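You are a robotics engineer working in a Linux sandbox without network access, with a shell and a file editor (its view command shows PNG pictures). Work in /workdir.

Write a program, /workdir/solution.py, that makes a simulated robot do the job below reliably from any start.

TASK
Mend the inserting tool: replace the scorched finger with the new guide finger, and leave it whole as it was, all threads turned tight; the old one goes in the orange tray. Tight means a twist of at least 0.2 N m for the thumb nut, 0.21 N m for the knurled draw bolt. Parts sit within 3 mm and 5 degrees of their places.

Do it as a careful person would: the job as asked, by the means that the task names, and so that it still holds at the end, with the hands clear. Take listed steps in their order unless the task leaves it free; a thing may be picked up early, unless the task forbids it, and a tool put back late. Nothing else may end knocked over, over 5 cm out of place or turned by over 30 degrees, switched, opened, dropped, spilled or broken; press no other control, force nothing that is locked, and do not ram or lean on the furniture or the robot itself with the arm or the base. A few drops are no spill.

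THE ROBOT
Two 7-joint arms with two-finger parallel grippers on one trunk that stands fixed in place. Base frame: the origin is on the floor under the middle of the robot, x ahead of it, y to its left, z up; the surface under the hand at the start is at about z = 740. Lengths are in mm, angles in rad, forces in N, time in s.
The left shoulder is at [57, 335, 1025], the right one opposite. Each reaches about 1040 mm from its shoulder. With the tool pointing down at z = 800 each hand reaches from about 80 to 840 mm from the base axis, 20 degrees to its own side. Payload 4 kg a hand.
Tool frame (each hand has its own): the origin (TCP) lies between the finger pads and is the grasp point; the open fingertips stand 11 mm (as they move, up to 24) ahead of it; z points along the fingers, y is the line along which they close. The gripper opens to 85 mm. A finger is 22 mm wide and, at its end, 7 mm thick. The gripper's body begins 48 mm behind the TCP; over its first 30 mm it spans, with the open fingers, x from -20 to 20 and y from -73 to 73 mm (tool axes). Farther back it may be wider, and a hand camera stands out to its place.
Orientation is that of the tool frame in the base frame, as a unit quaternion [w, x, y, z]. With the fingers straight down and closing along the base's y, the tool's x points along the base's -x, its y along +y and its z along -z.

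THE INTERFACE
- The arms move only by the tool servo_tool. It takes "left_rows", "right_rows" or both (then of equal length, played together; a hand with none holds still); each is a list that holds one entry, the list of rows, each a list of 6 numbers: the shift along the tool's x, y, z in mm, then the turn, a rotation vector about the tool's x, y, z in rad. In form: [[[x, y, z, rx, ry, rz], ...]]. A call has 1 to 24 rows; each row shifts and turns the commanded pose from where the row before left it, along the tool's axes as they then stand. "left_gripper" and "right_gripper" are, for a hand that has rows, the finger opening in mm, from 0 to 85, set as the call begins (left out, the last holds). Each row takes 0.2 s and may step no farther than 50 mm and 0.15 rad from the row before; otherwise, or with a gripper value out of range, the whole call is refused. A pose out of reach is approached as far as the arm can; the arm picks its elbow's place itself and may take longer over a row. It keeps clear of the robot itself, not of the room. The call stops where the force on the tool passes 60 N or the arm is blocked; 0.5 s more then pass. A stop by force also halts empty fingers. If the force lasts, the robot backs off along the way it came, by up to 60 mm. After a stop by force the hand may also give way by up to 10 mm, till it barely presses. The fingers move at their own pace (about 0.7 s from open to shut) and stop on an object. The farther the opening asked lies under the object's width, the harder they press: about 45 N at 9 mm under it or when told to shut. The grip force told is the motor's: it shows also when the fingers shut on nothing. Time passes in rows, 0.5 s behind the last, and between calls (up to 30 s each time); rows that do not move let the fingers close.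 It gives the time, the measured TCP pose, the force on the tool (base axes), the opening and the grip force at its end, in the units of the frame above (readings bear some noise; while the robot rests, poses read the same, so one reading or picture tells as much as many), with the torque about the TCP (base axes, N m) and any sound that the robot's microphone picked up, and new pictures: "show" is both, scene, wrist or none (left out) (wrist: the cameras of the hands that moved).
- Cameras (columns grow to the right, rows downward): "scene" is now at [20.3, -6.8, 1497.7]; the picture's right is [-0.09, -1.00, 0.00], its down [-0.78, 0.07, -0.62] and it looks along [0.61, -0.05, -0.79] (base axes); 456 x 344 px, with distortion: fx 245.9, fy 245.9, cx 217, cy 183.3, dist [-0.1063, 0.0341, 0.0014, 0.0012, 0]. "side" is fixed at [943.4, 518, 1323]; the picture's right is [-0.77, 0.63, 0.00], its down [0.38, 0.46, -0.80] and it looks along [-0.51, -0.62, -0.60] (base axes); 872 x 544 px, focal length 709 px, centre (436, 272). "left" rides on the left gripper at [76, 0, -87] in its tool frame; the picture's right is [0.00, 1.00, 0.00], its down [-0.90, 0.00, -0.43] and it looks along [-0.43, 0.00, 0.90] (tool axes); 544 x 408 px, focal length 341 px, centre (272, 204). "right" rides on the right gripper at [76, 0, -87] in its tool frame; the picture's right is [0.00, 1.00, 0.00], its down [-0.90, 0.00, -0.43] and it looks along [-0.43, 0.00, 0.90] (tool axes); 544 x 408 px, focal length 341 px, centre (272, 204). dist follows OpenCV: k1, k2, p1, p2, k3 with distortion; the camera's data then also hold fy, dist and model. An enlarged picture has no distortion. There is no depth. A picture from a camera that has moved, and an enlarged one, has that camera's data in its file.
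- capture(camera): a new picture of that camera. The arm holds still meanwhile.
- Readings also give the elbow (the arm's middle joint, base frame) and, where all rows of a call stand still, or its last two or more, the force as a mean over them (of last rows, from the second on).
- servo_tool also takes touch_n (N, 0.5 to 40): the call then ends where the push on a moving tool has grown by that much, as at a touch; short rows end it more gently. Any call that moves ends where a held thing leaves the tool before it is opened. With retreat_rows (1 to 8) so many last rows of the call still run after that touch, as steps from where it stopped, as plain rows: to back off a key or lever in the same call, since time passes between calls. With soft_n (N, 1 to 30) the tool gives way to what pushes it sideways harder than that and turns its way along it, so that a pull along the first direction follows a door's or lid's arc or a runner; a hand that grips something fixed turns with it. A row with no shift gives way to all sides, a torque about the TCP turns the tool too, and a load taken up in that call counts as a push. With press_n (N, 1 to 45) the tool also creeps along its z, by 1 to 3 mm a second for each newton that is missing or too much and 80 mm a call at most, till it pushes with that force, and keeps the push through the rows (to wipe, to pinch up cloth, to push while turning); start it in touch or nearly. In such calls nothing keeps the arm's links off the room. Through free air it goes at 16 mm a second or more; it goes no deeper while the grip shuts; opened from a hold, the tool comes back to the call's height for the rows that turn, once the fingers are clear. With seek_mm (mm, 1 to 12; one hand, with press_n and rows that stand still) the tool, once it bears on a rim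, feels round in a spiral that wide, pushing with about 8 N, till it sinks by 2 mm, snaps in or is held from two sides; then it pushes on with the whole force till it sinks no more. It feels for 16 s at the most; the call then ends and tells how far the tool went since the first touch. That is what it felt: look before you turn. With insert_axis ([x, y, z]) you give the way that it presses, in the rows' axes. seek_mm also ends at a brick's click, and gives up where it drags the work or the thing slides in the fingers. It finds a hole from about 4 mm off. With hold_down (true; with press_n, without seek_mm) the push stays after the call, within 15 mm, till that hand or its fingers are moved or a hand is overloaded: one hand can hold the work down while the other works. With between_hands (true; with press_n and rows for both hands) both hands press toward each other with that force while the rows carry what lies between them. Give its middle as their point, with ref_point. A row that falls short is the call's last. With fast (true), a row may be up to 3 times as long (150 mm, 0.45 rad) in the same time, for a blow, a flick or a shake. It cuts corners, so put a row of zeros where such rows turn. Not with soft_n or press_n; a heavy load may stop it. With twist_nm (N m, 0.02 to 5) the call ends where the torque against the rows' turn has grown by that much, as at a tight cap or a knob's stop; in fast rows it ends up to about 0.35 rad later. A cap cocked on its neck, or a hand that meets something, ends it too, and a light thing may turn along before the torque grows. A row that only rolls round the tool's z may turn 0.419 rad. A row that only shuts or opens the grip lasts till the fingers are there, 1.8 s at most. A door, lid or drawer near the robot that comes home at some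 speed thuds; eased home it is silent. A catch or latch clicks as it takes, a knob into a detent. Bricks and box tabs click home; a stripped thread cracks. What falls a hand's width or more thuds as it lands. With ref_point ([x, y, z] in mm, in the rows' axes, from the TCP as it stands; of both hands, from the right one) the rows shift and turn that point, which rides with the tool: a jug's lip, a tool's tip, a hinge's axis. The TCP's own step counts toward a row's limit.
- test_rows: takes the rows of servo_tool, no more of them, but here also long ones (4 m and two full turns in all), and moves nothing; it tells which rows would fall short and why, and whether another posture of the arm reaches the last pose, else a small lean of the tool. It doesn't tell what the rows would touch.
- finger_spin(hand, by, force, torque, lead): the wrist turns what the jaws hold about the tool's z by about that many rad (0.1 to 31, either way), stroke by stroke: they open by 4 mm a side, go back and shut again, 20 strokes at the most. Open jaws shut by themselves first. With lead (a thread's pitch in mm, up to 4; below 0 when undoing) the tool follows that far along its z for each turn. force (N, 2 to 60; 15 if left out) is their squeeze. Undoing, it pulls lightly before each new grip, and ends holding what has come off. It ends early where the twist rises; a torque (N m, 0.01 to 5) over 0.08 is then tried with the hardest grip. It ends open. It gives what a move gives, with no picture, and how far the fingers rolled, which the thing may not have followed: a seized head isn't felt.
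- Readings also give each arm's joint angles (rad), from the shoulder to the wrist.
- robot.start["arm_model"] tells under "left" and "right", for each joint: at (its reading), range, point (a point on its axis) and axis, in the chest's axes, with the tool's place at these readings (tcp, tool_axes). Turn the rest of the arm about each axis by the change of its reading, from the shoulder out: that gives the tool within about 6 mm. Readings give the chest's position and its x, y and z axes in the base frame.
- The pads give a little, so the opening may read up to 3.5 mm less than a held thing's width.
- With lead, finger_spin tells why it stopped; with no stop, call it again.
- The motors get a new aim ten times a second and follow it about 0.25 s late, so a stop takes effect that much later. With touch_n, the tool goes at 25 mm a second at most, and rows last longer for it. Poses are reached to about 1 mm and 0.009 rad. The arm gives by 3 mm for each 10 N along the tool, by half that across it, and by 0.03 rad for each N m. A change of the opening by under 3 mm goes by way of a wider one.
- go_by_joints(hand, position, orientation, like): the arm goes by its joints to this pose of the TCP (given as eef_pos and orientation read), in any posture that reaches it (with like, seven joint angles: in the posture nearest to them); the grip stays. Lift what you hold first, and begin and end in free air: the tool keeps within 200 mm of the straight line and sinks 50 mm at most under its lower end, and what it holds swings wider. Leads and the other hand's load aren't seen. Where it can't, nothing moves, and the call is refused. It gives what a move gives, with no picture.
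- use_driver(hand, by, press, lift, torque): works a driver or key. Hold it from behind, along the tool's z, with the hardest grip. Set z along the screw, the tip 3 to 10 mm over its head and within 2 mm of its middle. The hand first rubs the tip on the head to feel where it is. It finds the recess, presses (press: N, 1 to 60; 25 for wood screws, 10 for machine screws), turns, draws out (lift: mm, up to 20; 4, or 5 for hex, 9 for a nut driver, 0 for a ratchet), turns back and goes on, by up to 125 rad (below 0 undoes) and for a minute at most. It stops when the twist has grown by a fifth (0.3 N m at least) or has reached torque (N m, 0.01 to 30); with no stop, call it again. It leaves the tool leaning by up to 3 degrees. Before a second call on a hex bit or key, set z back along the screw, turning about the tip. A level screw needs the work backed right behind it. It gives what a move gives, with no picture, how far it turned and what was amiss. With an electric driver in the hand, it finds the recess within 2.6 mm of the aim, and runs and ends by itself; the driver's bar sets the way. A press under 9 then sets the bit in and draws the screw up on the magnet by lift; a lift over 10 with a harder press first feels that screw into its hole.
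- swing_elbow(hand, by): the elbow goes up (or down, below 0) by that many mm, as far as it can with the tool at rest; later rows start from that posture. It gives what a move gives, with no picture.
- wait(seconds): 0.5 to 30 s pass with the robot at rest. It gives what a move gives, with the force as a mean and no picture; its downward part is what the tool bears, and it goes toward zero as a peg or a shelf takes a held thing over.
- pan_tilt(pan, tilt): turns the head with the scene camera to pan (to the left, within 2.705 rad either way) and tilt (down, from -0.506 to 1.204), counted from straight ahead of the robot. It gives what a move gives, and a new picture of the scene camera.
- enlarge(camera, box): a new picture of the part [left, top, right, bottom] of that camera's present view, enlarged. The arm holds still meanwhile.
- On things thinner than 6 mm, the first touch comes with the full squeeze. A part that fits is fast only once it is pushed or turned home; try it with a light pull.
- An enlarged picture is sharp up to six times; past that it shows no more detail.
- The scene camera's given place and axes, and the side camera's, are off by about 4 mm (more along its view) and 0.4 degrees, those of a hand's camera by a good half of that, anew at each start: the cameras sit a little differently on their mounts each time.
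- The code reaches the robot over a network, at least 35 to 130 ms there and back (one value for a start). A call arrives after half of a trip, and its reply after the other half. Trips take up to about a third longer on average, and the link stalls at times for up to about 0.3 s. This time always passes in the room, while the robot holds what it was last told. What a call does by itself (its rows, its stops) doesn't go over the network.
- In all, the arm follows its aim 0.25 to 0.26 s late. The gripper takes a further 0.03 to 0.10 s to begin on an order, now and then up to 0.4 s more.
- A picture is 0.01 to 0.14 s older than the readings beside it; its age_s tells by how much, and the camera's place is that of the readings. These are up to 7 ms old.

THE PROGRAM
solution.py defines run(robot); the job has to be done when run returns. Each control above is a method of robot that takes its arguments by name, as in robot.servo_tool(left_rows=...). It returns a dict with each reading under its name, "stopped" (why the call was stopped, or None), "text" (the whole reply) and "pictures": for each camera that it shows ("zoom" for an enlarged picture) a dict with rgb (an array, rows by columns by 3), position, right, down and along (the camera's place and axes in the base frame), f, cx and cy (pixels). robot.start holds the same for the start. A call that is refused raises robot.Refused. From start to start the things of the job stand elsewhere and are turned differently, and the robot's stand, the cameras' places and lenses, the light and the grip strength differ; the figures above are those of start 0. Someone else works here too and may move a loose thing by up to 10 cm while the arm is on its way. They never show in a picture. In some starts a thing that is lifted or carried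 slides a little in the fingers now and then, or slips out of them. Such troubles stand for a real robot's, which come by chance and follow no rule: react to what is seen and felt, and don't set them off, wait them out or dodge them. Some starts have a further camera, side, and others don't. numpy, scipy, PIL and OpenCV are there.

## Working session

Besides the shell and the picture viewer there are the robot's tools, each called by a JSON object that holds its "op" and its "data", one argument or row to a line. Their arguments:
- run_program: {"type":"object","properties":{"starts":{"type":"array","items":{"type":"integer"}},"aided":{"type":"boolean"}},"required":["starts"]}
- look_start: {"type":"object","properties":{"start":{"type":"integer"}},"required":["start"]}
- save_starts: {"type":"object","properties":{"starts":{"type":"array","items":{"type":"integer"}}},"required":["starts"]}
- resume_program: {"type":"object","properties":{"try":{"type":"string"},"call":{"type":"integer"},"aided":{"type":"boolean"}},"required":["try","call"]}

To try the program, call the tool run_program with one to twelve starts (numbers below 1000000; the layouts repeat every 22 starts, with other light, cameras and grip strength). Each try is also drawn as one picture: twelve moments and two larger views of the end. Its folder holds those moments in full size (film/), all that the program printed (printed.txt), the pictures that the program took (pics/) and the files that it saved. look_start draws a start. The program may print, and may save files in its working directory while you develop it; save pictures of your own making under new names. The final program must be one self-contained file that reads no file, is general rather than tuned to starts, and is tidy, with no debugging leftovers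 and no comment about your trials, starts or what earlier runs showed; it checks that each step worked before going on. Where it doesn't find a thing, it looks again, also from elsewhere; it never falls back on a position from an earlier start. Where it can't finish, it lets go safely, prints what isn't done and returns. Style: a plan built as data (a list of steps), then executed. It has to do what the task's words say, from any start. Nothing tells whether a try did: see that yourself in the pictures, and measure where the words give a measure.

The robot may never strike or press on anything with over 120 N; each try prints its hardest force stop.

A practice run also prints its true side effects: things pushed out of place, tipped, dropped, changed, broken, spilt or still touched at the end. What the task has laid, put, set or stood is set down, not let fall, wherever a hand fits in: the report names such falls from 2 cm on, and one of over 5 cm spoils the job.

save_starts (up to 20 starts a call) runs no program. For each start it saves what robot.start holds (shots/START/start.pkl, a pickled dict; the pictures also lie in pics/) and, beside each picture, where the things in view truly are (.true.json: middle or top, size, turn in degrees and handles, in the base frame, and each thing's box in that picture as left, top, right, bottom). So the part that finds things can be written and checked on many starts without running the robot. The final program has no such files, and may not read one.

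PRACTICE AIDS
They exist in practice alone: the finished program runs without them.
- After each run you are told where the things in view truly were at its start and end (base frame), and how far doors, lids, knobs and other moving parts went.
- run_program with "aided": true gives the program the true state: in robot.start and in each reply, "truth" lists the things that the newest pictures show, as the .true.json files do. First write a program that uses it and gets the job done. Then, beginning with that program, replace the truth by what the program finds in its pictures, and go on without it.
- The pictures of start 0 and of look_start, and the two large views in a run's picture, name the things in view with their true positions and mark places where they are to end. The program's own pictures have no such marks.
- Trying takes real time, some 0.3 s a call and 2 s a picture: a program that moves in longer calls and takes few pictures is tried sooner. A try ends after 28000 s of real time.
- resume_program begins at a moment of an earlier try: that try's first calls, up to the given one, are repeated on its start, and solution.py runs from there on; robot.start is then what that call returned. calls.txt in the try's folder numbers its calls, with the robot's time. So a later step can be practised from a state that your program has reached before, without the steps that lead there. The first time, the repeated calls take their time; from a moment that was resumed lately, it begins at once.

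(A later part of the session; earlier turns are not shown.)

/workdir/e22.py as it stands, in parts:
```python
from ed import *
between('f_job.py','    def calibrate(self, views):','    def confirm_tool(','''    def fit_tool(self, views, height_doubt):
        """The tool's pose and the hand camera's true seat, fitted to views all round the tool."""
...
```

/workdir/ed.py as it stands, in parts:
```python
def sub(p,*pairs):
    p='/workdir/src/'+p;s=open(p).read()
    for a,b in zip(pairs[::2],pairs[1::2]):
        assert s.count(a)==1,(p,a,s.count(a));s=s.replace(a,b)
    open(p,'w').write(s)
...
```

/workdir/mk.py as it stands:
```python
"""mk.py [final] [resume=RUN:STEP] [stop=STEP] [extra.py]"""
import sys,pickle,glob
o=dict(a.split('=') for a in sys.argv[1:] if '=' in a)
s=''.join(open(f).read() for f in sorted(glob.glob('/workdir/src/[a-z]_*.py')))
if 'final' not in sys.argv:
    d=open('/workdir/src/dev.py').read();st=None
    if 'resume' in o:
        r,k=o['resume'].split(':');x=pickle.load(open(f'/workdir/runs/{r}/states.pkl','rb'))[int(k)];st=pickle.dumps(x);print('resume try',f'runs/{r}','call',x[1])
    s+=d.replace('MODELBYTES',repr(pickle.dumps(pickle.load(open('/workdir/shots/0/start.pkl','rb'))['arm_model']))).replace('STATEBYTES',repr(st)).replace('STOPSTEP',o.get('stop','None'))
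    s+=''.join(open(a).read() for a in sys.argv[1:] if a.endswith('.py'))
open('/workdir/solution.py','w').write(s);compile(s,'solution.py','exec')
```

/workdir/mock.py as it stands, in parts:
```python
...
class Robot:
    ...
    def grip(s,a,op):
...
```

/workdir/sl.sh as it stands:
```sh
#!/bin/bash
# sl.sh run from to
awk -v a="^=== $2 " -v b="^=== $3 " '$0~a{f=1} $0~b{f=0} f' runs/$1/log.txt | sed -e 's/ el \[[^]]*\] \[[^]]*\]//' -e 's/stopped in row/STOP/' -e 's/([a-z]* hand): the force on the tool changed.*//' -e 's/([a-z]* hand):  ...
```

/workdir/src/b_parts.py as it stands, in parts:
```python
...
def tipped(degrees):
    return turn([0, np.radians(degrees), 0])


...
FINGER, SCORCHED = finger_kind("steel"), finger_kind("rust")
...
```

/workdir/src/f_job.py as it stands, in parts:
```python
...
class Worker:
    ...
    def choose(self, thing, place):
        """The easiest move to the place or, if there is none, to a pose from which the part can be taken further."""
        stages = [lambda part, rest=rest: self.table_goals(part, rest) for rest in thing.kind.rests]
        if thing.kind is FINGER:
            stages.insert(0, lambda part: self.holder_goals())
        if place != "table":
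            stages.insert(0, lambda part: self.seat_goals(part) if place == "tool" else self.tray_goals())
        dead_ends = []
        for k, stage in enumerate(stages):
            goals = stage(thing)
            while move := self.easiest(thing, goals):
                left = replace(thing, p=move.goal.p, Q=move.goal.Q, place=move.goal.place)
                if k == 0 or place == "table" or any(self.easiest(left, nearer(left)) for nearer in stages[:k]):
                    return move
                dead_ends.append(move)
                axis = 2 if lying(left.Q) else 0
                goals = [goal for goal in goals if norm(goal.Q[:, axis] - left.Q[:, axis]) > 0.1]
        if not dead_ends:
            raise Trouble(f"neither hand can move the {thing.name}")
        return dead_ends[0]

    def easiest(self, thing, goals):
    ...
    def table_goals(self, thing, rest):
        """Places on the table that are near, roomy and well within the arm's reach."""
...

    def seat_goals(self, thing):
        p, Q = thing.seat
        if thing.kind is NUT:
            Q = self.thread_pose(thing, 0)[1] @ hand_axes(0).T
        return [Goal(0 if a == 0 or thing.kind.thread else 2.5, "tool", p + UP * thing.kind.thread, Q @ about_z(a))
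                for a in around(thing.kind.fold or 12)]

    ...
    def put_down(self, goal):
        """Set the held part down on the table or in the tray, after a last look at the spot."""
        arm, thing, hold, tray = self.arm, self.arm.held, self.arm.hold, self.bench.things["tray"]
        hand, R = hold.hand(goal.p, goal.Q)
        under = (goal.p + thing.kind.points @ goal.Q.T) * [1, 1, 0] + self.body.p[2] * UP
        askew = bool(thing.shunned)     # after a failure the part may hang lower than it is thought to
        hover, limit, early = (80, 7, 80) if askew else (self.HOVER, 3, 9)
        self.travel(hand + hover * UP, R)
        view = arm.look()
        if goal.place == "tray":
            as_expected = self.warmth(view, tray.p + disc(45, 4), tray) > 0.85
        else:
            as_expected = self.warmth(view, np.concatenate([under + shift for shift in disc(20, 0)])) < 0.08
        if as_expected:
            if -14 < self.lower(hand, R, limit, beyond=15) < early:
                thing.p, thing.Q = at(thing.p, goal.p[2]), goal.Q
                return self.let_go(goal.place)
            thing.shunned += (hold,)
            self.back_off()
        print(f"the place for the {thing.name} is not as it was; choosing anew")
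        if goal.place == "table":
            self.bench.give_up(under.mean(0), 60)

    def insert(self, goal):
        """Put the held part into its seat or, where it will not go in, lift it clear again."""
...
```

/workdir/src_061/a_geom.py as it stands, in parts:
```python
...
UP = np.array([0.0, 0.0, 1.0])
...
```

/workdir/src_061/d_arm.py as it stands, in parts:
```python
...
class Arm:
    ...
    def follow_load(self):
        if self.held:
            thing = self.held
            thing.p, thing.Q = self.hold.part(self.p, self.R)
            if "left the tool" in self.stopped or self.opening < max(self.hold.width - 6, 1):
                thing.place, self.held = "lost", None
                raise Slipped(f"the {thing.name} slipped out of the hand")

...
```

{"op": "run_program", "data": {
  "starts": [122,130,131,123,125,21],
  "aided": true
}}

```text
start 122: the program ran to its end; ended at 42 s after 19 calls; force stops 0; side effects: none; picture: runs/066_start122/film.png
truly, at the start (base frame, mm): guide finger middle [696.0, 53.0, 797.0], turned -135.0 degrees; guide finger middle [716.0, 48.0, 797.0], turned -75.0 degrees; guide finger middle [730.0, 62.0, 797.0], turned -15.0 degrees; guide finger middle [725.0, 81.0, 797.0], turned 45.0 degrees; guide finger middle [605.0, -124.0, 783.0], turned -135.0 degrees; guide finger middle [691.0, 72.0, 797.0], turned 165.0 degrees; clamp ring middle [711.0, 67.0, 784.0], turned -135.0 degrees; bronze stripper middle [711.0, 67.0, 814.0], turned -135.0 degrees; guide cap middle [711.0, 67.0, 839.0], turned -135.0 degrees; thumb nut middle [755.0, 111.0, 798.0], turned -135.0 degrees; thumb nut middle [667.0, 23.0, 799.0], turned -135.0 degrees; knurled draw bolt middle [711.0, 67.0, 818.0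], turned -135.0 degrees; scorched finger middle [705.0, 86.0, 797.0], turned 105.0 degrees; orange tray top [435.0, -110.0, 744.0], turned -135.0 degrees; orange tray middle [435.0, -110.0, 755.0], turned -135.0 degrees; inserting tool leaflet middle [865.0, -212.0, 873.0], turned -142.0 degrees
truly, at the end (base frame, mm): guide finger middle [696.0, 53.0, 797.0], turned -135.0 degrees; guide finger middle [730.0, 62.0, 797.0], turned -15.0 degrees; guide finger middle [725.0, 81.0, 797.0], turned 45.0 degrees; guide finger middle [605.0, -124.0, 783.0], turned -135.0 degrees; guide finger middle [691.0, 72.0, 797.0], turned 165.0 degrees; clamp ring middle [711.0, 67.0, 784.0], turned -135.0 degrees; bronze stripper middle [711.0, 67.0, 814.0], turned -135.0 degrees; guide cap middle [711.0, 67.0, 839.0], turned -135.0 degrees; thumb nut middle [755.0, 111.0, 798.0], turned -135.0 degrees; thumb nut middle [667.0, 23.0, 799.0], turned -135.0 degrees; knurled draw bolt middle [711.0, 67.0, 818.0], turned -135.0 degrees; scorched finger middle [705.0, 86.0, 797.0], turned 105.0 degrees; orange tray top [435.0, -110.0, 744.0], turned -135.0 degrees; inserting tool leaflet middle [865.0, -212.0, 873.0], turned -142.0 degrees; orange tray middle [435.0, -110.0, 755.0], turned -135.0 degrees
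done 42.3 19 {}

start 130: the program ran to its end; ended at 39 s after 18 calls; force stops 0; side effects: none; picture: runs/066_start130/film.png
truly, at the start (base frame, mm): guide finger middle [705.0, 80.0, 797.0], turned -90.0 degrees; guide finger middle [722.0, 90.0, 797.0], turned -30.0 degrees; guide finger middle [722.0, 110.0, 797.0], turned 30.0 degrees; guide finger middle [705.0, 120.0, 797.0], turned 90.0 degrees; guide finger middle [765.0, -110.0, 783.0], turned -90.0 degrees; guide finger middle [688.0, 90.0, 797.0], turned -150.0 degrees; clamp ring middle [705.0, 100.0, 784.0], turned -90.0 degrees; bronze stripper middle [705.0, 100.0, 814.0], turned -90.0 degrees; guide cap middle [705.0, 100.0, 839.0], turned -90.0 degrees; thumb nut middle [705.0, 162.0, 798.0], turned -90.0 degrees; thumb nut middle [705.0, 38.0, 799.0], turned -90.0 degrees; knurled draw bolt middle [705.0, 100.0, 818.0], turned -90.0 degrees; scorched finger middle [688.0, 110.0, 797.0], turned 150.0 degrees; orange tray top [770.0, -207.0, 747.0], turned 82.0 degrees; orange tray middle [770.0, -208.0, 758.0], turned 82.0 degrees
truly, at the end (base frame, mm): guide finger middle [722.0, 110.0, 797.0], turned 30.0 degrees; guide finger middle [705.0, 120.0, 797.0], turned 90.0 degrees; guide finger middle [765.0, -110.0, 783.0], turned -90.0 degrees; guide finger middle [688.0, 90.0, 797.0], turned -150.0 degrees; clamp ring middle [705.0, 100.0, 784.0], turned -90.0 degrees; bronze stripper middle [705.0, 100.0, 814.0], turned -90.0 degrees; guide cap middle [705.0, 100.0, 839.0], turned -90.0 degrees; thumb nut middle [705.0, 162.0, 798.0], turned -90.0 degrees; thumb nut middle [705.0, 38.0, 799.0], turned -90.0 degrees; knurled draw bolt middle [705.0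, 100.0, 818.0], turned -90.0 degrees; scorched finger middle [688.0, 110.0, 797.0], turned 150.0 degrees; orange tray top [770.0, -207.0, 747.0], turned 82.0 degrees; inserting tool leaflet middle [982.0, 76.0, 873.0], turned -94.0 degrees; orange tray middle [770.0, -208.0, 758.0], turned 82.0 degrees
done 39.5 18 {}

start 131: the program ran to its end; ended at 38 s after 18 calls; force stops 0; side effects: none; picture: runs/066_start131/film.png
truly, at the start (base frame, mm): guide finger middle [630.0, -405.0, 797.0], turned 180.0 degrees; guide finger middle [660.0, -422.0, 797.0], turned -60.0 degrees; guide finger middle [670.0, -405.0, 797.0], turned 0.0 degrees; guide finger middle [440.0, -465.0, 783.0], turned 180.0 degrees; guide finger middle [640.0, -388.0, 797.0], turned 120.0 degrees; clamp ring middle [650.0, -405.0, 784.0], turned 180.0 degrees; bronze stripper middle [650.0, -405.0, 814.0], turned -180.0 degrees; guide cap middle [650.0, -405.0, 839.0], turned 180.0 degrees; thumb nut middle [712.0, -405.0, 798.0], turned 180.0 degrees; thumb nut middle [588.0, -405.0, 799.0], turned -180.0 degrees; knurled draw bolt middle [650.0, -405.0, 818.0], turned 180.0 degrees; scorched finger middle [660.0, -388.0, 797.0], turned 60.0 degrees; orange tray top [460.0, -356.0, 744.0], turned -17.0 degrees; inserting tool leaflet middle [710.0, -649.0, 873.0], turned -175.0 degrees; orange tray middle [460.0, -356.0, 755.0], turned -17.0 degrees
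truly, at the end (base frame, mm): guide finger middle [630.0, -405.0, 797.0], turned 180.0 degrees; guide finger middle [660.0, -422.0, 797.0], turned -60.0 degrees; guide finger middle [670.0, -405.0, 797.0], turned 0.0 degrees; guide finger middle [440.0, -465.0, 783.0], turned 180.0 degrees; guide finger middle [640.0, -388.0, 797.0], turned 120.0 degrees; clamp ring middle [650.0, -405.0, 784.0], turned -180.0 degrees; bronze stripper middle [650.0, -405.0, 814.0], turned -180.0 degrees; guide cap middle [650.0, -405.0, 839.0], turned 180.0 degrees; thumb nut middle [712.0, -405.0, 798.0], turned -180.0 degrees; thumb nut middle [588.0, -405.0, 799.0], turned -180.0 degrees; knurled draw bolt middle [650.0, -405.0, 818.0], turned -180.0 degrees; scorched finger middle [660.0, -388.0, 797.0], turned 60.0 degrees; orange tray top [460.0, -356.0, 744.0], turned -17.0 degrees; orange tray middle [460.0, -356.0, 755.0], turned -17.0 degrees; inserting tool leaflet middle [710.0, -649.0, 873.0], turned -175.0 degrees
done 37.8 18 {}

start 123: the program ran to its end; ended at 40 s after 18 calls; force stops 0; side effects: none; picture: runs/066_start123/film.png
truly, at the start (base frame, mm): guide finger middle [505.0, 620.0, 797.0], turned 90.0 degrees; guide finger middle [565.0, 390.0, 783.0], turned -90.0 degrees; guide finger middle [488.0, 590.0, 797.0], turned -150.0 degrees; clamp ring middle [505.0, 600.0, 784.0], turned -90.0 degrees; bronze stripper middle [505.0, 600.0, 814.0], turned -90.0 degrees; guide cap middle [505.0, 600.0, 839.0], turned -90.0 degrees; thumb nut middle [505.0, 662.0, 798.0], turned -90.0 degrees; thumb nut middle [505.0, 538.0, 799.0], turned -90.0 degrees; knurled draw bolt middle [505.0, 600.0, 818.0], turned -90.0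 degrees; scorched finger middle [488.0, 610.0, 797.0], turned 150.0 degrees; orange tray top [463.0, 387.0, 744.0], turned -52.0 degrees; orange tray middle [463.0, 387.0, 755.0], turned -52.0 degrees; inserting tool leaflet middle [757.0, 518.0, 873.0], turned -91.0 degrees
truly, at the end (base frame, mm): guide finger middle [505.0, 580.0, 797.0], turned -90.0 degrees; guide finger middle [505.0, 620.0, 797.0], turned 90.0 degrees; guide finger middle [565.0, 390.0, 783.0], turned -90.0 degrees; guide finger middle [488.0, 590.0, 797.0], turned -150.0 degrees; clamp ring middle [505.0, 600.0, 784.0], turned -90.0 degrees; bronze stripper middle [505.0, 600.0, 814.0], turned -90.0 degrees; guide cap middle [505.0, 600.0, 839.0], turned -90.0 degrees; thumb nut middle [505.0, 662.0, 798.0], turned -90.0 degrees; thumb nut middle [505.0, 538.0, 799.0], turned -90.0 degrees; knurled draw bolt middle [505.0, 600.0, 818.0], turned -90.0 degrees; scorched finger middle [488.0, 610.0, 797.0], turned 150.0 degrees; orange tray top [463.0, 387.0, 744.0], turned -52.0 degrees; inserting tool leaflet middle [757.0, 518.0, 873.0], turned -91.0 degrees; orange tray middle [463.0, 387.0, 755.0], turned -52.0 degrees
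done 40.2 18 {}

start 125: the program ran to its end; ended at 43 s after 18 calls; force stops 0; side effects: none; picture: runs/066_start125/film.png
truly, at the start (base frame, mm): guide finger middle [455.0, 130.0, 797.0], turned -90.0 degrees; guide finger middle [472.0, 140.0, 797.0], turned -30.0 degrees; guide finger middle [472.0, 160.0, 797.0], turned 30.0 degrees; guide finger middle [455.0, 170.0, 797.0], turned 90.0 degrees; guide finger middle [515.0, -60.0, 783.0], turned -90.0 degrees; guide finger middle [438.0, 140.0, 797.0], turned -150.0 degrees; clamp ring middle [455.0, 150.0, 784.0], turned -90.0 degrees; bronze stripper middle [455.0, 150.0, 814.0], turned -90.0 degrees; guide cap middle [455.0, 150.0, 839.0], turned -90.0 degrees; thumb nut middle [455.0, 212.0, 798.0], turned -90.0 degrees; thumb nut middle [455.0, 88.0, 799.0], turned -90.0 degrees; knurled draw bolt middle [455.0, 150.0, 818.0], turned -90.0 degrees; scorched finger middle [438.0, 160.0, 797.0], turned 150.0 degrees; orange tray top [385.0, -170.0, 744.0], turned -90.0 degrees; orange tray middle [385.0, -170.0, 755.0], turned -90.0 degrees; inserting tool leaflet middle [663.0, 137.0, 873.0], turned -94.0 degrees
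truly, at the end (base frame, mm): guide finger middle [455.0, 130.0, 797.0], turned -90.0 degrees; guide finger middle [472.0, 140.0, 797.0], turned -30.0 degrees; guide finger middle [455.0, 170.0, 797.0], turned 90.0 degrees; guide finger middle [515.0, -60.0, 783.0], turned -90.0 degrees; guide finger middle [438.0, 140.0, 797.0], turned -150.0 degrees; clamp ring middle [455.0, 150.0, 784.0], turned -90.0 degrees; bronze stripper middle [455.0, 150.0, 814.0], turned -90.0 degrees; guide cap middle [455.0, 150.0, 839.0], turned -90.0 degrees; thumb nut middle [455.0, 212.0, 798.0], turned -90.0 degrees; thumb nut middle [455.0, 88.0, 799.0], turned -90.0 degrees; knurled draw bolt middle [455.0, 150.0, 818.0], turned -90.0 degrees; scorched finger middle [438.0, 160.0, 797.0], turned 150.0 degrees; orange tray top [385.0, -170.0, 744.0], turned -90.0 degrees; inserting tool leaflet middle [663.0, 137.0, 873.0], turned -94.0 degrees; orange tray middle [385.0, -170.0, 755.0], turned -90.0 degrees
done 42.5 18 {}

start 21: the program ran to its end; ended at 38 s after 18 calls; force stops 0; side effects: none; picture: runs/066_start21/film.png
truly, at the start (base frame, mm): guide finger middle [630.0, -405.0, 797.0], turned 180.0 degrees; guide finger middle [640.0, -422.0, 797.0], turned -120.0 degrees; guide finger middle [660.0, -422.0, 797.0], turned -60.0 degrees; guide finger middle [670.0, -405.0, 797.0], turned 0.0 degrees; guide finger middle [440.0, -465.0, 783.0], turned 180.0 degrees; guide finger middle [640.0, -388.0, 797.0], turned 120.0 degrees; clamp ring middle [650.0, -405.0, 784.0], turned 180.0 degrees; bronze stripper middle [650.0, -405.0, 814.0], turned -180.0 degrees; guide cap middle [650.0, -405.0, 839.0], turned 180.0 degrees;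 thumb nut middle [712.0, -405.0, 798.0], turned 180.0 degrees; thumb nut middle [588.0, -405.0, 799.0], turned -180.0 degrees; knurled draw bolt middle [650.0, -405.0, 818.0], turned 180.0 degrees; scorched finger middle [660.0, -388.0, 797.0], turned 60.0 degrees; orange tray top [460.0, -356.0, 744.0], turned -17.0 degrees; orange tray middle [460.0, -356.0, 755.0], turned -17.0 degrees; inserting tool leaflet middle [710.0, -649.0, 873.0], turned -175.0 degrees
truly, at the end (base frame, mm): guide finger middle [630.0, -405.0, 797.0], turned 180.0 degrees; guide finger middle [660.0, -422.0, 797.0], turned -60.0 degrees; guide finger middle [670.0, -405.0, 797.0], turned 0.0 degrees; guide finger middle [440.0, -465.0, 783.0], turned 180.0 degrees; guide finger middle [640.0, -388.0, 797.0], turned 120.0 degrees; clamp ring middle [650.0, -405.0, 784.0], turned -180.0 degrees; bronze stripper middle [650.0, -405.0, 814.0], turned -180.0 degrees; guide cap middle [650.0, -405.0, 839.0], turned 180.0 degrees; thumb nut middle [712.0, -405.0, 798.0], turned -180.0 degrees; thumb nut middle [588.0, -405.0, 799.0], turned -180.0 degrees; knurled draw bolt middle [650.0, -405.0, 818.0], turned -180.0 degrees; scorched finger middle [660.0, -388.0, 797.0], turned 60.0 degrees; orange tray top [460.0, -356.0, 744.0], turned -17.0 degrees; inserting tool leaflet middle [710.0, -649.0, 873.0], turned -175.0 degrees; orange tray middle [460.0, -356.0, 755.0], turned -17.0 degrees
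done 38.2 18 {}
```

```bash
cd /workdir && for r in runs/066_*; do echo $r; grep -E -B3 '^> felt' $r/log.txt | sed -e 's/ el \[[^]]*\] \[[^]]*\]//' | cut -c1-150; grep calibrated $r/log.txt; done
```

```text
runs/066_start122
  #18 [41.1] l rows=10 touch=3: [711.5  67.3 890.6] lean [0.1 0.2] y-26 F [-0.1 -0.2  1.2] T 0.01 op 0.0 30 j7 0.0 stopped in row 8 (left hand): the f
> height -3.2
  #19 [42.3] l rows=3: [712.   66.9 923.7] lean [ 1.  -0.2] y-26 F [ 0.  -0.3 -1. ] T 0.03 op 0.0 30 j7 0.0
> felt -0.21 -> 740.32
> calibrated left [711.8  67.2 740.3] 44.76 [-1.4  0.   3. ] [-0.1 -0.1 -0.1] [0. 0. 0.]
runs/066_start123
  #17 [39.1] l rows=11 touch=3: [506.2 600.7 890.7] lean [-0.3 -0. ] y14 F [-0.4  0.3  1.8] T 0.0 op 0.1 32 j7 0.3 stopped in row 7 (left hand): the f
> height -1.2
  #18 [40.2] l rows=3: [506.  601.3 925.4] lean [-0.2 -0. ] y14 F [ 0.3 -0.5  0.5] T -0.06 op 0.1 31 j7 0.3
> felt 1.75 -> 740.42
> calibrated left [505.8 600.5 740.4] 89.77 [ 0.7  1.1 -7.6] [-0.3 -0.1 -0. ] [0. 0. 0.]
runs/066_start125
  #17 [41.3] l rows=10 touch=3: [454.1 150.8 890.6] lean [ 0.1 -0. ] y-47 F [-0.4  0.6  0. ] T 0.01 op 0.0 35 j7 0.2 stopped in row 6 (left hand): the
> height -2.0
  #18 [42.5] l rows=3: [454.5 150.9 925.7] lean [ 0.1 -0. ] y-47 F [ 0.2  0.2 -0.2] T -0.01 op 0.0 36 j7 0.2
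> felt 0.96 -> 740.32
> calibrated left [454.4 149.4 740.3] 89.68 [-0.7 -0.4  2.6] [-0.1  0.1  0.3] [0. 0. 0.]
runs/066_start130
  #17 [38.3] l rows=10 touch=3: [705.8  99.6 890.6] lean [ 0.2 -0.1] y-26 F [-0.4  0.3  1.3] T -0.01 op 0.1 32 j7 0.0 stopped in row 7 (left hand): th
> height -1.9
  #18 [39.5] l rows=3: [706.   99.6 925.7] lean [-0.1 -0.1] y-26 F [-0.1  0.3  0.1] T -0.02 op 0.1 33 j7 0.1
> felt 1.12 -> 740.32
> calibrated left [705.9  99.9 740.3] 90.08 [-0.2  3.1  2.4] [-0.2  0.  -0.1] [0. 0. 0.]
runs/066_start131
  #17 [36.7] r rows=11 touch=3: [ 648.5 -404.7  890.5] lean [ 0.  -0.2] y6 F [ 0.5 -0.4  1. ] T 0.0 op 0.0 39 j7 0.1 stopped in row 6 (right hand): th
> height -0.9
  #18 [37.8] r rows=3: [ 647.6 -404.6  925.5] lean [ 0.  -0.2] y6 F [ 0.5 -0.2 -0.9] T 0.0 op 0.0 39 j7 0.2
> felt 2.09 -> 740.22
> calibrated right [ 648.7 -404.6  740.2] -0.07 [ 0.2  3.2 -3.4] [-0.1 -0.1  0.1] [0. 0. 0.]
runs/066_start21
  #17 [37.1] r rows=10 touch=3: [ 649.2 -405.5  890.6] lean [-0.1 -0.2] y6 F [-0.1  0.   1.1] T 0.03 op 0.1 32 j7 0.1 stopped in row 5 (right hand): t
> height -0.9
  #18 [38.2] r rows=3: [ 649.1 -405.9  926.4] lean [ 0.  -0.2] y6 F [ 0.7  0.  -0.8] T 0.0 op 0.1 32 j7 0.2
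> felt 2.1 -> 740.32
> calibrated right [ 649.2 -406.3  740.3] 0.1 [ 1.2 -0.9 -1.4] [-0.1  0.   0. ] [0. 0. 0.]
```

```bash
cd /workdir && cat sf.py | head -30; cat > ss.py <<'E'

def scenario(w,lg,wrap):
    f=w.take;done=[]
    def take(thing,grip):
        if thing.name=='new finger' and not done:
            done.append(1);f(thing,replace(grip,offset=grip.offset+UP*SLID));h=w.arm.hold
            w.arm.hold=replace(h,offset=h.offset-UP*SLID);w.arm.follow_load()
        else:f(thing,grip)
    w.take=take
E
(cat ss.py; echo SLID=11) > ss1.py; (cat ss.py; echo SLID=16) > ss2.py; ls runs/05[0-9]*/states.pkl; python3 mk.py resume=053_start108:14 stop=16 ss2.py
```

```text
import os
def scenario(w,lg,wrap):
    """let parts go near the flange; the truth helps on where the program fails"""
    n=int(os.getcwd().split('start')[-1].split('/')[0]);g=np.random.default_rng(n);now={}
    todo={'stripper':g.uniform(40,85),'first nut':g.uniform(64,85),'second nut':g.uniform(64,85),'clamp ring':g.uniform(25,110)}
    for a in w.arms:
        def servo(poses,opening=None,a=a,f=a.servo,**k):
            if a.held and a.held.name in todo and not k:
                d=np.array([norm(flat(a.hold.part(p,R)[0]-w.body.p)) for p,R in poses])
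                if d[-1]>115:
                    r=todo.pop(a.held.name);i=int(np.argmax(d>=r));p0=poses[i-1][0] if i else a.aim_p;d0=d[i-1] if i else norm(flat(a.held.p-w.body.p))
                    q=p0+(poses[i][0]-p0)*np.clip((r-d0)/max(d[i]-d0,1),0,1)
                    f(poses[:i]+[(q,poses[i][1])]);print('TEST drop',a.held.name,'at r',round(r))
                    h,a.held=a.held,None;f([(a.aim_p,a.aim_R)],min(a.opening+9,85));f([(a.aim_p+UP*30,a.aim_R)]);f([(a.aim_p,a.aim_R)],0);a.held=h;a.follow_load()
            return f(poses,opening,**k)
        a.servo=servo
    def locate(thing,f=w.locate):
        try:f(thing)
        except Trouble:print('NOTFOUND',thing.name);log('> located',thing.name,'none',true_of(lg,thing));raise
    w.locate=locate
runs/050_start66/states.pkl
runs/050_start67/states.pkl
runs/050_start68/states.pkl
runs/050_start69/states.pkl
runs/050_start70/states.pkl
runs/050_start71/states.pkl
runs/051_start66/states.pkl
runs/051_start67/states.pkl
runs/051_start68/states.pkl
runs/051_start69/states.pkl
runs/051_start70/states.pkl
runs/051_start71/states.pkl
runs/051_start72/states.pkl
runs/051_start73/states.pkl
runs/051_start74/states.pkl
runs/051_start75/states.pkl
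runs/053_start104/states.pkl
runs/053_start108/states.pkl
runs/053_start114/states.pkl
runs/053_start115/states.pkl
resume try runs/053_start108 call 251
```

```bash
cd /workdir && python3 mk.py resume=053_start104:14 stop=16 ss2.py
```

```text
resume try runs/053_start104 call 255
```

{"op": "resume_program", "data": {
  "try": "runs/053_start104",
  "call": 255,
  "aided": true
}}

```text
start 104: the program ran to its end; ended at 714 s after 123 calls; force stops 0; side effects: none; picture: runs/067_start104/film.png
truly, at the start (base frame, mm): guide finger middle [730.0, 62.0, 797.0], turned -15.0 degrees; guide finger middle [725.0, 81.0, 797.0], turned 45.0 degrees; guide finger middle [605.0, -124.0, 783.0], turned -135.0 degrees; guide finger middle [691.0, 72.0, 797.0], turned 165.0 degrees; clamp ring middle [711.0, 67.0, 784.0], turned -135.0 degrees; bronze stripper middle [711.0, 67.0, 814.0], turned -135.0 degrees; guide cap middle [711.0, 67.0, 839.0], turned -135.0 degrees; thumb nut middle [755.0, 111.0, 798.0], turned -135.0 degrees; thumb nut middle [667.0, 23.0, 799.0], turned -135.0 degrees; knurled draw bolt middle [711.0, 67.0, 818.0], turned -135.0 degrees; scorched finger middle [705.0, 86.0, 797.0], turned 105.0 degrees; orange tray top [435.0, -110.0, 744.0], turned -135.0 degrees; orange tray middle [435.0, -110.0, 755.0], turned -135.0 degrees
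truly, at the end (base frame, mm): guide finger middle [697.0, 53.0, 797.0], turned -135.0 degrees; guide finger middle [716.0, 48.0, 797.0], turned -75.0 degrees; guide finger middle [730.0, 62.0, 797.0], turned -15.0 degrees; guide finger middle [725.0, 81.0, 797.0], turned 45.0 degrees; guide finger middle [631.0, -109.0, 756.0], turned 103.0 degrees; guide finger middle [691.0, 72.0, 797.0], turned 165.0 degrees; clamp ring middle [780.0, 246.0, 746.0], turned -103.0 degrees; bronze stripper middle [703.0, 244.0, 776.0], turned -135.0 degrees; guide cap middle [543.0, 6.0, 750.0], turned -135.0 degrees; thumb nut middle [741.0, 326.0, 748.0], turned 45.0 degrees; thumb nut middle [620.0, -34.0, 748.0], turned -14.0 degrees; knurled draw bolt middle [563.0, 146.0, 749.0], turned 135.0 degrees; scorched finger middle [435.0, -108.0, 748.0], turned 68.0 degrees; orange tray top [435.0, -110.0, 744.0], turned -135.0 degrees
the new finger does not go in; gripping it anew
the new finger does not go in; gripping it anew
FAILED step 14 bring ['new finger', 'tool'] call 373: Trouble neither hand can move the new finger
While leaving off: neither hand can move the new finger.
```

```bash
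cd /workdir && ./sl.sh 067_start104 14 15 190 | awk 'NR<32 || /^>/ && !/^> (lower|height)/ || /^!!/ || NR>150' | cut -c1-200 | head -110
```

```text
=== 14 bring ['new finger', 'tool'] call 255 t=0
> choose new finger holder->tool left barred () gripyaw 180 tilt 0 off [ 7.   0.  76.5] to [705.   87.4 757.2] yaw 105 tilt 0 posture [20.7  1.5 -1.6] [40.   1.4  0.8] 0.1s gaps 20.0 1.8
  #256 [569.8] l rows=6 gripp=85.0: [ 591.  -113.5  949.9] lean [ 4.1 -3.2] y-20 F [-0.2 -0.4  0.8] T 0.02 op 85.2 0 j7 -0.2
  #257 capture left None
> sighting 0.66 [ 604.3 -123.2  738.7] tilt 0 (match 0.83)
> located holder table [ 604.3 -123.2  738.7]  2s
> choose new finger holder->tool left barred () gripyaw 180 tilt 0 off [ 7.   0.  76.5] to [705.   87.4 757.2] yaw 105 tilt 0 posture [20.1  1.5 -1.6] [40.   1.4  0.8] 0.1s gaps 20.0 1.8
  #258 capture side None
> take new finger holder TRUE-belief [ 0.7 -0.8  1.5] at [605.0, -124.0, 783.0] yaw -135.0 (belief -135) tilt 0 (belief 0)
  #259 [572.8] l rows=10 gripp=17.0: [ 599.  -127.1  868.6] lean [-0.1 -0.1] y45 F [0.1 0.3 0.6] T -0.01 op 17.2 0 j7 -1.4
  #260 [573.8] l rows=2: [ 598.6 -128.1  869.3] lean [-0.  -0.3] y45 F [ 0.3 -0.4 -1. ] T -0.03 op 17.2 0 j7 -1.4
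  #261 [574.9] l rows=2: [ 598.8 -128.6  868.5] lean [-0.  -0.3] y45 F [ 0.1 -0.1  0.3] T -0.01 op 17.2 0 j7 -1.4
  #262 [576.9] l rows=7 touch=5: [ 599.1 -127.   832.8] lean [-0.  -0.3] y45 F [-0.9  0.3  0.2] T 0.02 op 17.2 0 j7 -1.4
  #263 [577.8] l rows=2: [ 599.8 -128.5  834.6] lean [0.1 0.4] y45 F [ 0.2 -0.7 -0.3] T 0.03 op 17.2 0 j7 -1.4
  #264 [578.8] l rows=1 gripp=0.0: [ 599.8 -128.5  834.7] lean [0.  0.3] y45 F [-0.1 -0.1  0. ] T -0.01 op 6.7 45 j7 -1.4
  #265 [582.6] l rows=15 touch=8: [ 600.7 -129.6  905. ] lean [0.1 0.1] y45 F [-0.6  0.8  0.1] T 0.0 op 6.7 45 j7 -1.5
> taken new finger TRUE-belief [-0.6 -0.4  2.2] at [605.0, -125.0, 854.0] yaw -135.0 (belief -135) tilt 0 (belief 0)
> choose new finger hand->tool left barred () gripyaw 180 tilt 0 off [ 7.   0.1 76. ] to [705.   87.4 757.2] yaw 105 tilt 0 posture [ 0.5  1.8 -1.5] [40.8  1.4  0.8] 0.0s gaps 20.0 1.7
  #266 [583.7] l rows=2: [ 599.5 -129.2  935.8] lean [ 2.2 -1.9] y45 F [-0.9  0.5 -0.4] T 0.01 op 6.7 44 j7 -1.4
  #267 [587.8] l rows=18: [703.1  94.6 914.4] lean [ 0.3 -0. ] y-75 F [ 0.1  0.6 -0.5] T 0.0 op 6.7 45 j7 1.0
  #268 [589.2] l rows=4 touch=5: [702.7  93.3 902.6] lean [0.2 0. ] y-75 F [-0.8 -0.6 -0.7] T 0.05 op 6.7 45 j7 1.0
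  #269 [590.2] l rows=2: [702.7  93.5 903.7] lean [0.2 0. ] y-75 F [-1.  -0.9  0. ] T -0.01 op 6.7 45 j7 1.0
  #270 [591.1] l rows=2: [702.6  93.5 903.6] lean [0.2 0. ] y-75 F [-0.1  0.  -0.1] T -0.01 op 6.7 44 j7 1.0
> lower TRUE-belief [ -0.5   0.1 -14.4] at [704.0, 87.0, 852.0] yaw 105.0 (belief 105) tilt 0 (belief 0)
  #271 [594.0] l rows=15 touch=4: [703.3  95.  864.1] lean [0.2 0. ] y-75 F [-0.7 -0.2  0. ] T -0.03 op 6.7 45 j7 1.0 STOP 11 
> height 30.9
  #272 [594.8] l rows=1: [703.5  95.2 867.8] lean [ 0.1 -0.5] y-75 F [-0.3  0.4  0. ] T 0.0 op 6.7 45 j7 1.0
  #273 [595.6] l rows=1 touch=8: [702.3  97.  866.1] lean [0.2 0. ] y-75 F [ 0.   0.3 -0.5] T 0.0 op 6.7 44 j7 1.0
> lower TRUE-belief [ -0.2   0.6 -13.9] at [704.0, 91.0, 815.0] yaw 105.0 (belief 105) tilt 1 (belief 0)
  #274 [596.9] l rows=7 touch=7: [702.6  96.1 864.2] lean [0.2 0. ] y-75 F [-0.8  0.6  0.3] T 0.01 op 6.7 44 j7 1.0 STOP 4 
> height 31.0
!! the new finger does not go in; gripping it anew
> choose new finger hand->holder left barred ('tool',) gripyaw 180 tilt 0 off [ 7.   0.1 76. ] to [ 604.3 -123.2  742.7] yaw 45 tilt 0 posture [26.   1.6  0.9] [19.4  1.5  1.6] 0.0s gaps 20.
  #346 [674.3] l rows=1: [ 605.7 -117.9  851.8] lean [-0.1  0.2] y-135 F [ 0.1 -0.3 -0.1] T -0.02 op 6.7 45 j7 1.7
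  #347 [675.0] l rows=1 touch=8: [ 605.7 -119.1  852.2] lean [-0.1  0.2] y-135 F [ 0.5 -0.3  0. ] T 0.01 op 6.7 45 j7 1.7
> lower TRUE-belief [ -1.8  -1.1 -12.9] at [599.0, -125.0, 802.0] yaw 45.0 (belief 45) tilt 4 (belief 0)
  #348 [676.4] l rows=7 touch=7: [ 605.2 -118.7  849.4] lean [0.1 0. ] y-135 F [-0.9 -0.1  1.6] T 0.03 op 6.7 45 j7 1.7 STOP 4 
> height 30.7
  #349 [677.2] l rows=1: [ 605.6 -119.7  852.2] lean [ 0.1 -0.5] y-135 F [-0.8  0.2  0.4] T 0.01 op 6.7 45 j7 1.7
  #350 [678.0] l rows=1 touch=8: [ 608.3 -120.   852.4] lean [ 0.  -0.4] y-135 F [-0.6 -0.7  0. ] T -0.01 op 6.7 45 j7 1.7
> lower TRUE-belief [ -1.5  -0.8 -13.2] at [602.0, -126.0, 802.0] yaw 45.0 (belief 45) tilt 4 (belief 0)
  #351 [679.3] l rows=7 touch=7: [ 608.5 -120.9  849.1] lean [ 0.  -0.4] y-135 F [-0.3  0.3 -0.2] T 0.0 op 6.7 45 j7 1.7 STOP 4 
> height 30.4
  #352 [680.2] l rows=1: [ 607.3 -120.6  852. ] lean [-0.3  0.2] y-134 F [ 0.  -0.3  0.1] T 0.01 op 6.7 44 j7 1.7
  #353 [681.1] l rows=1 touch=8: [ 610.7 -120.3  850.1] lean [0.  0.3] y-134 F [-0.6 -0.1 -0.7] T 0.0 op 6.7 45 j7 1.7
> lower TRUE-belief [ -1.9  -0.9 -12.8] at [604.0, -126.0, 800.0] yaw 46.0 (belief 46) tilt 4 (belief 0)
  #354 [682.5] l rows=7 touch=7: [ 610.3 -120.9  849.3] lean [0.  0.3] y-134 F [ 0.  -0.1 -0.3] T 0.01 op 6.7 46 j7 1.7 STOP 4 
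> height 30.6
  #355 [683.3] l rows=1: [ 610.4 -121.1  851. ] lean [-0.  -0.3] y-135 F [-0.2 -0.2 -0.4] T -0.02 op 6.7 44 j7 1.7
  #356 [684.1] l rows=1 touch=8: [ 610.8 -119.4  852.7] lean [ 0.  -0.4] y-135 F [-0.5 -0.4  1. ] T -0.01 op 6.7 45 j7 1.7
> lower TRUE-belief [ -2.   -0.4 -13.5] at [604.0, -125.0, 802.0] yaw 45.0 (belief 45) tilt 4 (belief 0)
  #357 [685.5] l rows=7 touch=7: [ 611.1 -119.   849.2] lean [ 0.1 -0.2] y-135 F [0.1 0.1 0.4] T -0.02 op 6.7 44 j7 1.7 STOP 4 
> height 30.5
  #358 [686.3] l rows=1: [ 609.9 -118.7  852.3] lean [ 0.1 -0.2] y-134 F [-0.8  0.8 -0.3] T -0.03 op 6.7 44 j7 1.7
  #359 [687.2] l rows=1 touch=8: [ 611.7 -116.8  851.2] lean [-0.5 -0.2] y-134 F [-0.6 -0.1 -1. ] T -0.04 op 6.7 44 j7 1.7
> lower TRUE-belief [ -1.6  -1.1 -13. ] at [605.0, -123.0, 801.0] yaw 46.0 (belief 46) tilt 5 (belief 1)
  #360 [688.6] l rows=7 touch=7: [ 612.1 -118.2  849.1] lean [-0.4 -0.2] y-134 F [ 0.3 -0.2  0.8] T -0.01 op 6.7 44 j7 1.7 STOP 4 
> height 30.4
  #361 [689.4] l rows=1: [ 612.3 -117.3  851.8] lean [ 0.1 -0.3] y-135 F [ 0.4 -1.1  0.8] T -0.04 op 6.7 44 j7 1.7
  #362 [690.2] l rows=1 touch=8: [ 610.8 -115.1  851.2] lean [ 0.1 -0.3] y-135 F [-0.2 -0.1 -0.4] T 0.04 op 6.7 45 j7 1.7
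> lower TRUE-belief [ -2.1  -0.8 -13. ] at [604.0, -121.0, 801.0] yaw 45.0 (belief 45) tilt 4 (belief 0)
  #363 [691.5] l rows=7 touch=7: [ 610.6 -115.2  849.1] lean [ 0.1 -0.2] y-135 F [0.6 0.3 0. ] T 0.01 op 6.7 45 j7 1.7 STOP 4 
> height 30.4
  #364 [692.3] l rows=1: [ 610.9 -115.   851.4] lean [0.1 0.3] y-134 F [ 0.7 -0.9 -0.1] T 0.01 op 6.7 45 j7 1.7
  #365 [693.0] l rows=1 touch=8: [ 609.3 -115.3  851.2] lean [ 0.1 -0.2] y-135 F [-0.7  0.   0.1] T 0.02 op 6.7 44 j7 1.7
> lower TRUE-belief [ -1.5  -0.6 -13. ] at [603.0, -121.0, 801.0] yaw 45.0 (belief 45) tilt 4 (belief 0)
  #366 [694.4] l rows=7 touch=7: [ 608.8 -114.4  849.2] lean [ 0.1 -0.2] y-135 F [-0.6  0.6  0.1] T 0.0 op 6.7 44 j7 1.7 STOP 4 
> height 30.5
  #367 [695.2] l rows=1: [ 608.9 -114.3  852.2] lean [ 0.1 -0.2] y-134 F [ 0.3  0.2 -0.4] T 0.0 op 6.7 44 j7 1.7
  #368 [695.9] l rows=1 touch=8: [ 607.6 -115.4  851.8] lean [ 0.1 -0.2] y-134 F [ 0.3 -0.9 -0.7] T 0.01 op 6.7 45 j7 1.7
> lower TRUE-belief [ -1.9  -0.5 -13.6] at [601.0, -121.0, 801.0] yaw 46.0 (belief 46) tilt 4 (belief 0)
  #369 [697.3] l rows=7 touch=7: [ 608.  -115.4  849.1] lean [ 0.  -0.1] y-134 F [-0.9 -0.4  0.4] T -0.01 op 6.7 44 j7 1.7 STOP 4 
> height 30.4
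  #370 [698.1] l rows=1: [ 608.  -114.4  852.3] lean [-0.5 -0.1] y-135 F [-0.3 -0.6 -0.6] T -0.02 op 6.7 45 j7 1.7
  #371 [698.8] l rows=1 touch=8: [ 605.3 -115.4  851.9] lean [ 0.  -0.1] y-135 F [ 0.1 -0.5 -0.8] T -0.02 op 6.7 44 j7 1.7
> lower TRUE-belief [ -1.5  -0.6 -12.7] at [599.0, -121.0, 802.0] yaw 45.0 (belief 45) tilt 4 (belief 0)
  #372 [700.2] l rows=7 touch=7: [ 605.7 -115.6  848.9] lean [ 0.  -0.1] y-135 F [0.6 0.5 0.6] T 0.02 op 6.7 45 j7 1.7 STOP 4 
> height 30.2
!! the new finger does not go in; gripping it anew
  #373 [702.5] l rows=8 touch=12: [ 605.5 -114.8  890.9] lean [ 0.  -0.1] y-135 F [-0.6 -0.2 -1. ] T 0.01 op 6.7 44 j7 1.7
Traceback (most recent call last):
  File "solution.py", line 1900, in run
    try:getattr(w,skill)(*names)
        ~~~~~~~~~~~~~~~~^^^^^^^^
  File "solution.py", line 1654, in bring
    self.deliver(thing, place)
    ~~~~~~~~~~~~^^^^^^^^^^^^^^
  File "solution.py", line 1483, in deliver
    goal = self.choose(thing, place).goal
           ~~~~~~~~~~~^^^^^^^^^^^^^^
  File "solution.py", line 1848, in g
    t=time.time();r=f(*a,**k)
                    ~^^^^^^^^
  File "solution.py", line 1234, in choose
    raise Trouble(f"neither hand can move the {thing.name}")
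<run_path>.Trouble: neither hand can move the new finger

!! FAILED step 14 bring ['new finger', 'tool'] call 373: Trouble neither hand can move the new finger
!! While leaving off: neither hand can move the new finger.
  #374 [705.6] l rows=24 touch=3: [ 605.9 -114.7  849. ] lean [ 0.  -0.1] y-135 F [-0.3  0.2  0.6] T 0.0 op 6.7 44 j7 1.7 STOP 12 
  #375 [706.6] l rows=1 gripp=18.7: [ 605.9 -114.7  848.9] lean [ 0.  -0.1] y-135 F [ 0.1  0.2 -0.1] T -0.01 op 18.9 0 j7 1.7
  #376 [707.8] l rows=3: [ 605.5 -114.8  885.1] lean [ 0.  -0.1] y-135 F [-0.1  0.5 -0.2] T -0.01 op 18.9 0 j7 1.7
  #377 [713.5] l rows=24 gripp=85.0: [ 250.   556.3 1098.9] lean [ 0.1 -0.3] y50 F [-0.6  0.  -0.2] T 0.01 op 85.0 0 j7 -0.1
  #378 [714.2] l rows=1 gripp=85.0: [ 251.1  558.  1099.8] lean [ 0.1 -0.2] y50 F [-0.1  0.6 -0.5] T 0.01 op 85.0 0 j7 -0.1
```

```bash
cd /workdir && cat > e23.py <<'E'
from ed import *
sub('f_job.py','''        if thing.kind is FINGER:
            stages.insert(0,''','''        if thing.kind in (FINGER, SCORCHED):
            stages.append(self.toppling_goals)
        if thing.kind is FINGER:
            stages.insert(0,''',
'''    def seat_goals(self, thing):''','''    def toppling_goals(self, thing):
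        """A finger that the hand cannot lay flat is let go with its foot on the table, and then looked for."""
        return [replace(goal, place="lost") for tilt in (68, 55) for goal in self.table_goals(thing, tipped(tilt))]

    def seat_goals(self, thing):''',
'''        if goal.place == "table":
            self.bench.give_up''','''        if goal.place != "tray":
            self.bench.give_up''',
'''if k == 0 or place == "table" or any(self.easiest(left, nearer(left)) for nearer in stages[:k]):''',
'''if (k == 0 or place == "table" or left.place == "lost"
                        or any(self.easiest(left, nearer(left)) for nearer in stages[:k])):''')
E
python3 e23.py;  python3 mk.py resume=053_start104:14 stop=16 ss2.py
```

```text
resume try runs/053_start104 call 255
```

{"op": "resume_program", "data": {
  "try": "runs/053_start104",
  "call": 255,
  "aided": true
}}

```text
start 104: the program ran to its end; ended at 991 s after 225 calls; force stops 0; side effects: none; picture: runs/068_start104/film.png
truly, at the start (base frame, mm): guide finger middle [730.0, 62.0, 797.0], turned -15.0 degrees; guide finger middle [725.0, 81.0, 797.0], turned 45.0 degrees; guide finger middle [605.0, -124.0, 783.0], turned -135.0 degrees; guide finger middle [691.0, 72.0, 797.0], turned 165.0 degrees; clamp ring middle [711.0, 67.0, 784.0], turned -135.0 degrees; bronze stripper middle [711.0, 67.0, 814.0], turned -135.0 degrees; guide cap middle [711.0, 67.0, 839.0], turned -135.0 degrees; thumb nut middle [755.0, 111.0, 798.0], turned -135.0 degrees; thumb nut middle [667.0, 23.0, 799.0], turned -135.0 degrees; knurled draw bolt middle [711.0, 67.0, 818.0], turned -135.0 degrees; scorched finger middle [705.0, 86.0, 797.0], turned 105.0 degrees; orange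 tray top [435.0, -110.0, 744.0], turned -135.0 degrees; orange tray middle [435.0, -110.0, 755.0], turned -135.0 degrees
truly, at the end (base frame, mm): guide finger middle [697.0, 53.0, 797.0], turned -135.0 degrees; guide finger middle [716.0, 48.0, 797.0], turned -75.0 degrees; guide finger middle [730.0, 62.0, 797.0], turned -15.0 degrees; guide finger middle [725.0, 81.0, 797.0], turned 45.0 degrees; guide finger middle [684.0, -70.0, 744.0], turned 77.0 degrees; guide finger middle [691.0, 72.0, 797.0], turned 165.0 degrees; clamp ring middle [780.0, 246.0, 746.0], turned -103.0 degrees; bronze stripper middle [703.0, 244.0, 776.0], turned -135.0 degrees; guide cap middle [543.0, 6.0, 750.0], turned -135.0 degrees; thumb nut middle [741.0, 326.0, 748.0], turned 45.0 degrees; thumb nut middle [620.0, -34.0, 748.0], turned -14.0 degrees; knurled draw bolt middle [563.0, 146.0, 749.0], turned 135.0 degrees; scorched finger middle [435.0, -108.0, 748.0], turned 68.0 degrees; orange tray top [435.0, -110.0, 744.0], turned -135.0 degrees
the new finger does not go in; gripping it anew
the new finger does not go in; gripping it anew
the place for the new finger is not as it was; choosing anew
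the place for the new finger is not as it was; choosing anew
the place for the new finger is not as it was; choosing anew
the place for the new finger is not as it was; choosing anew
the place for the new finger is not as it was; choosing anew
the place for the new finger is not as it was; choosing anew
the place for the new finger is not as it was; choosing anew
FAILED step 14 bring ['new finger', 'tool'] call 477: Trouble the new finger could not be brought to the tool
```

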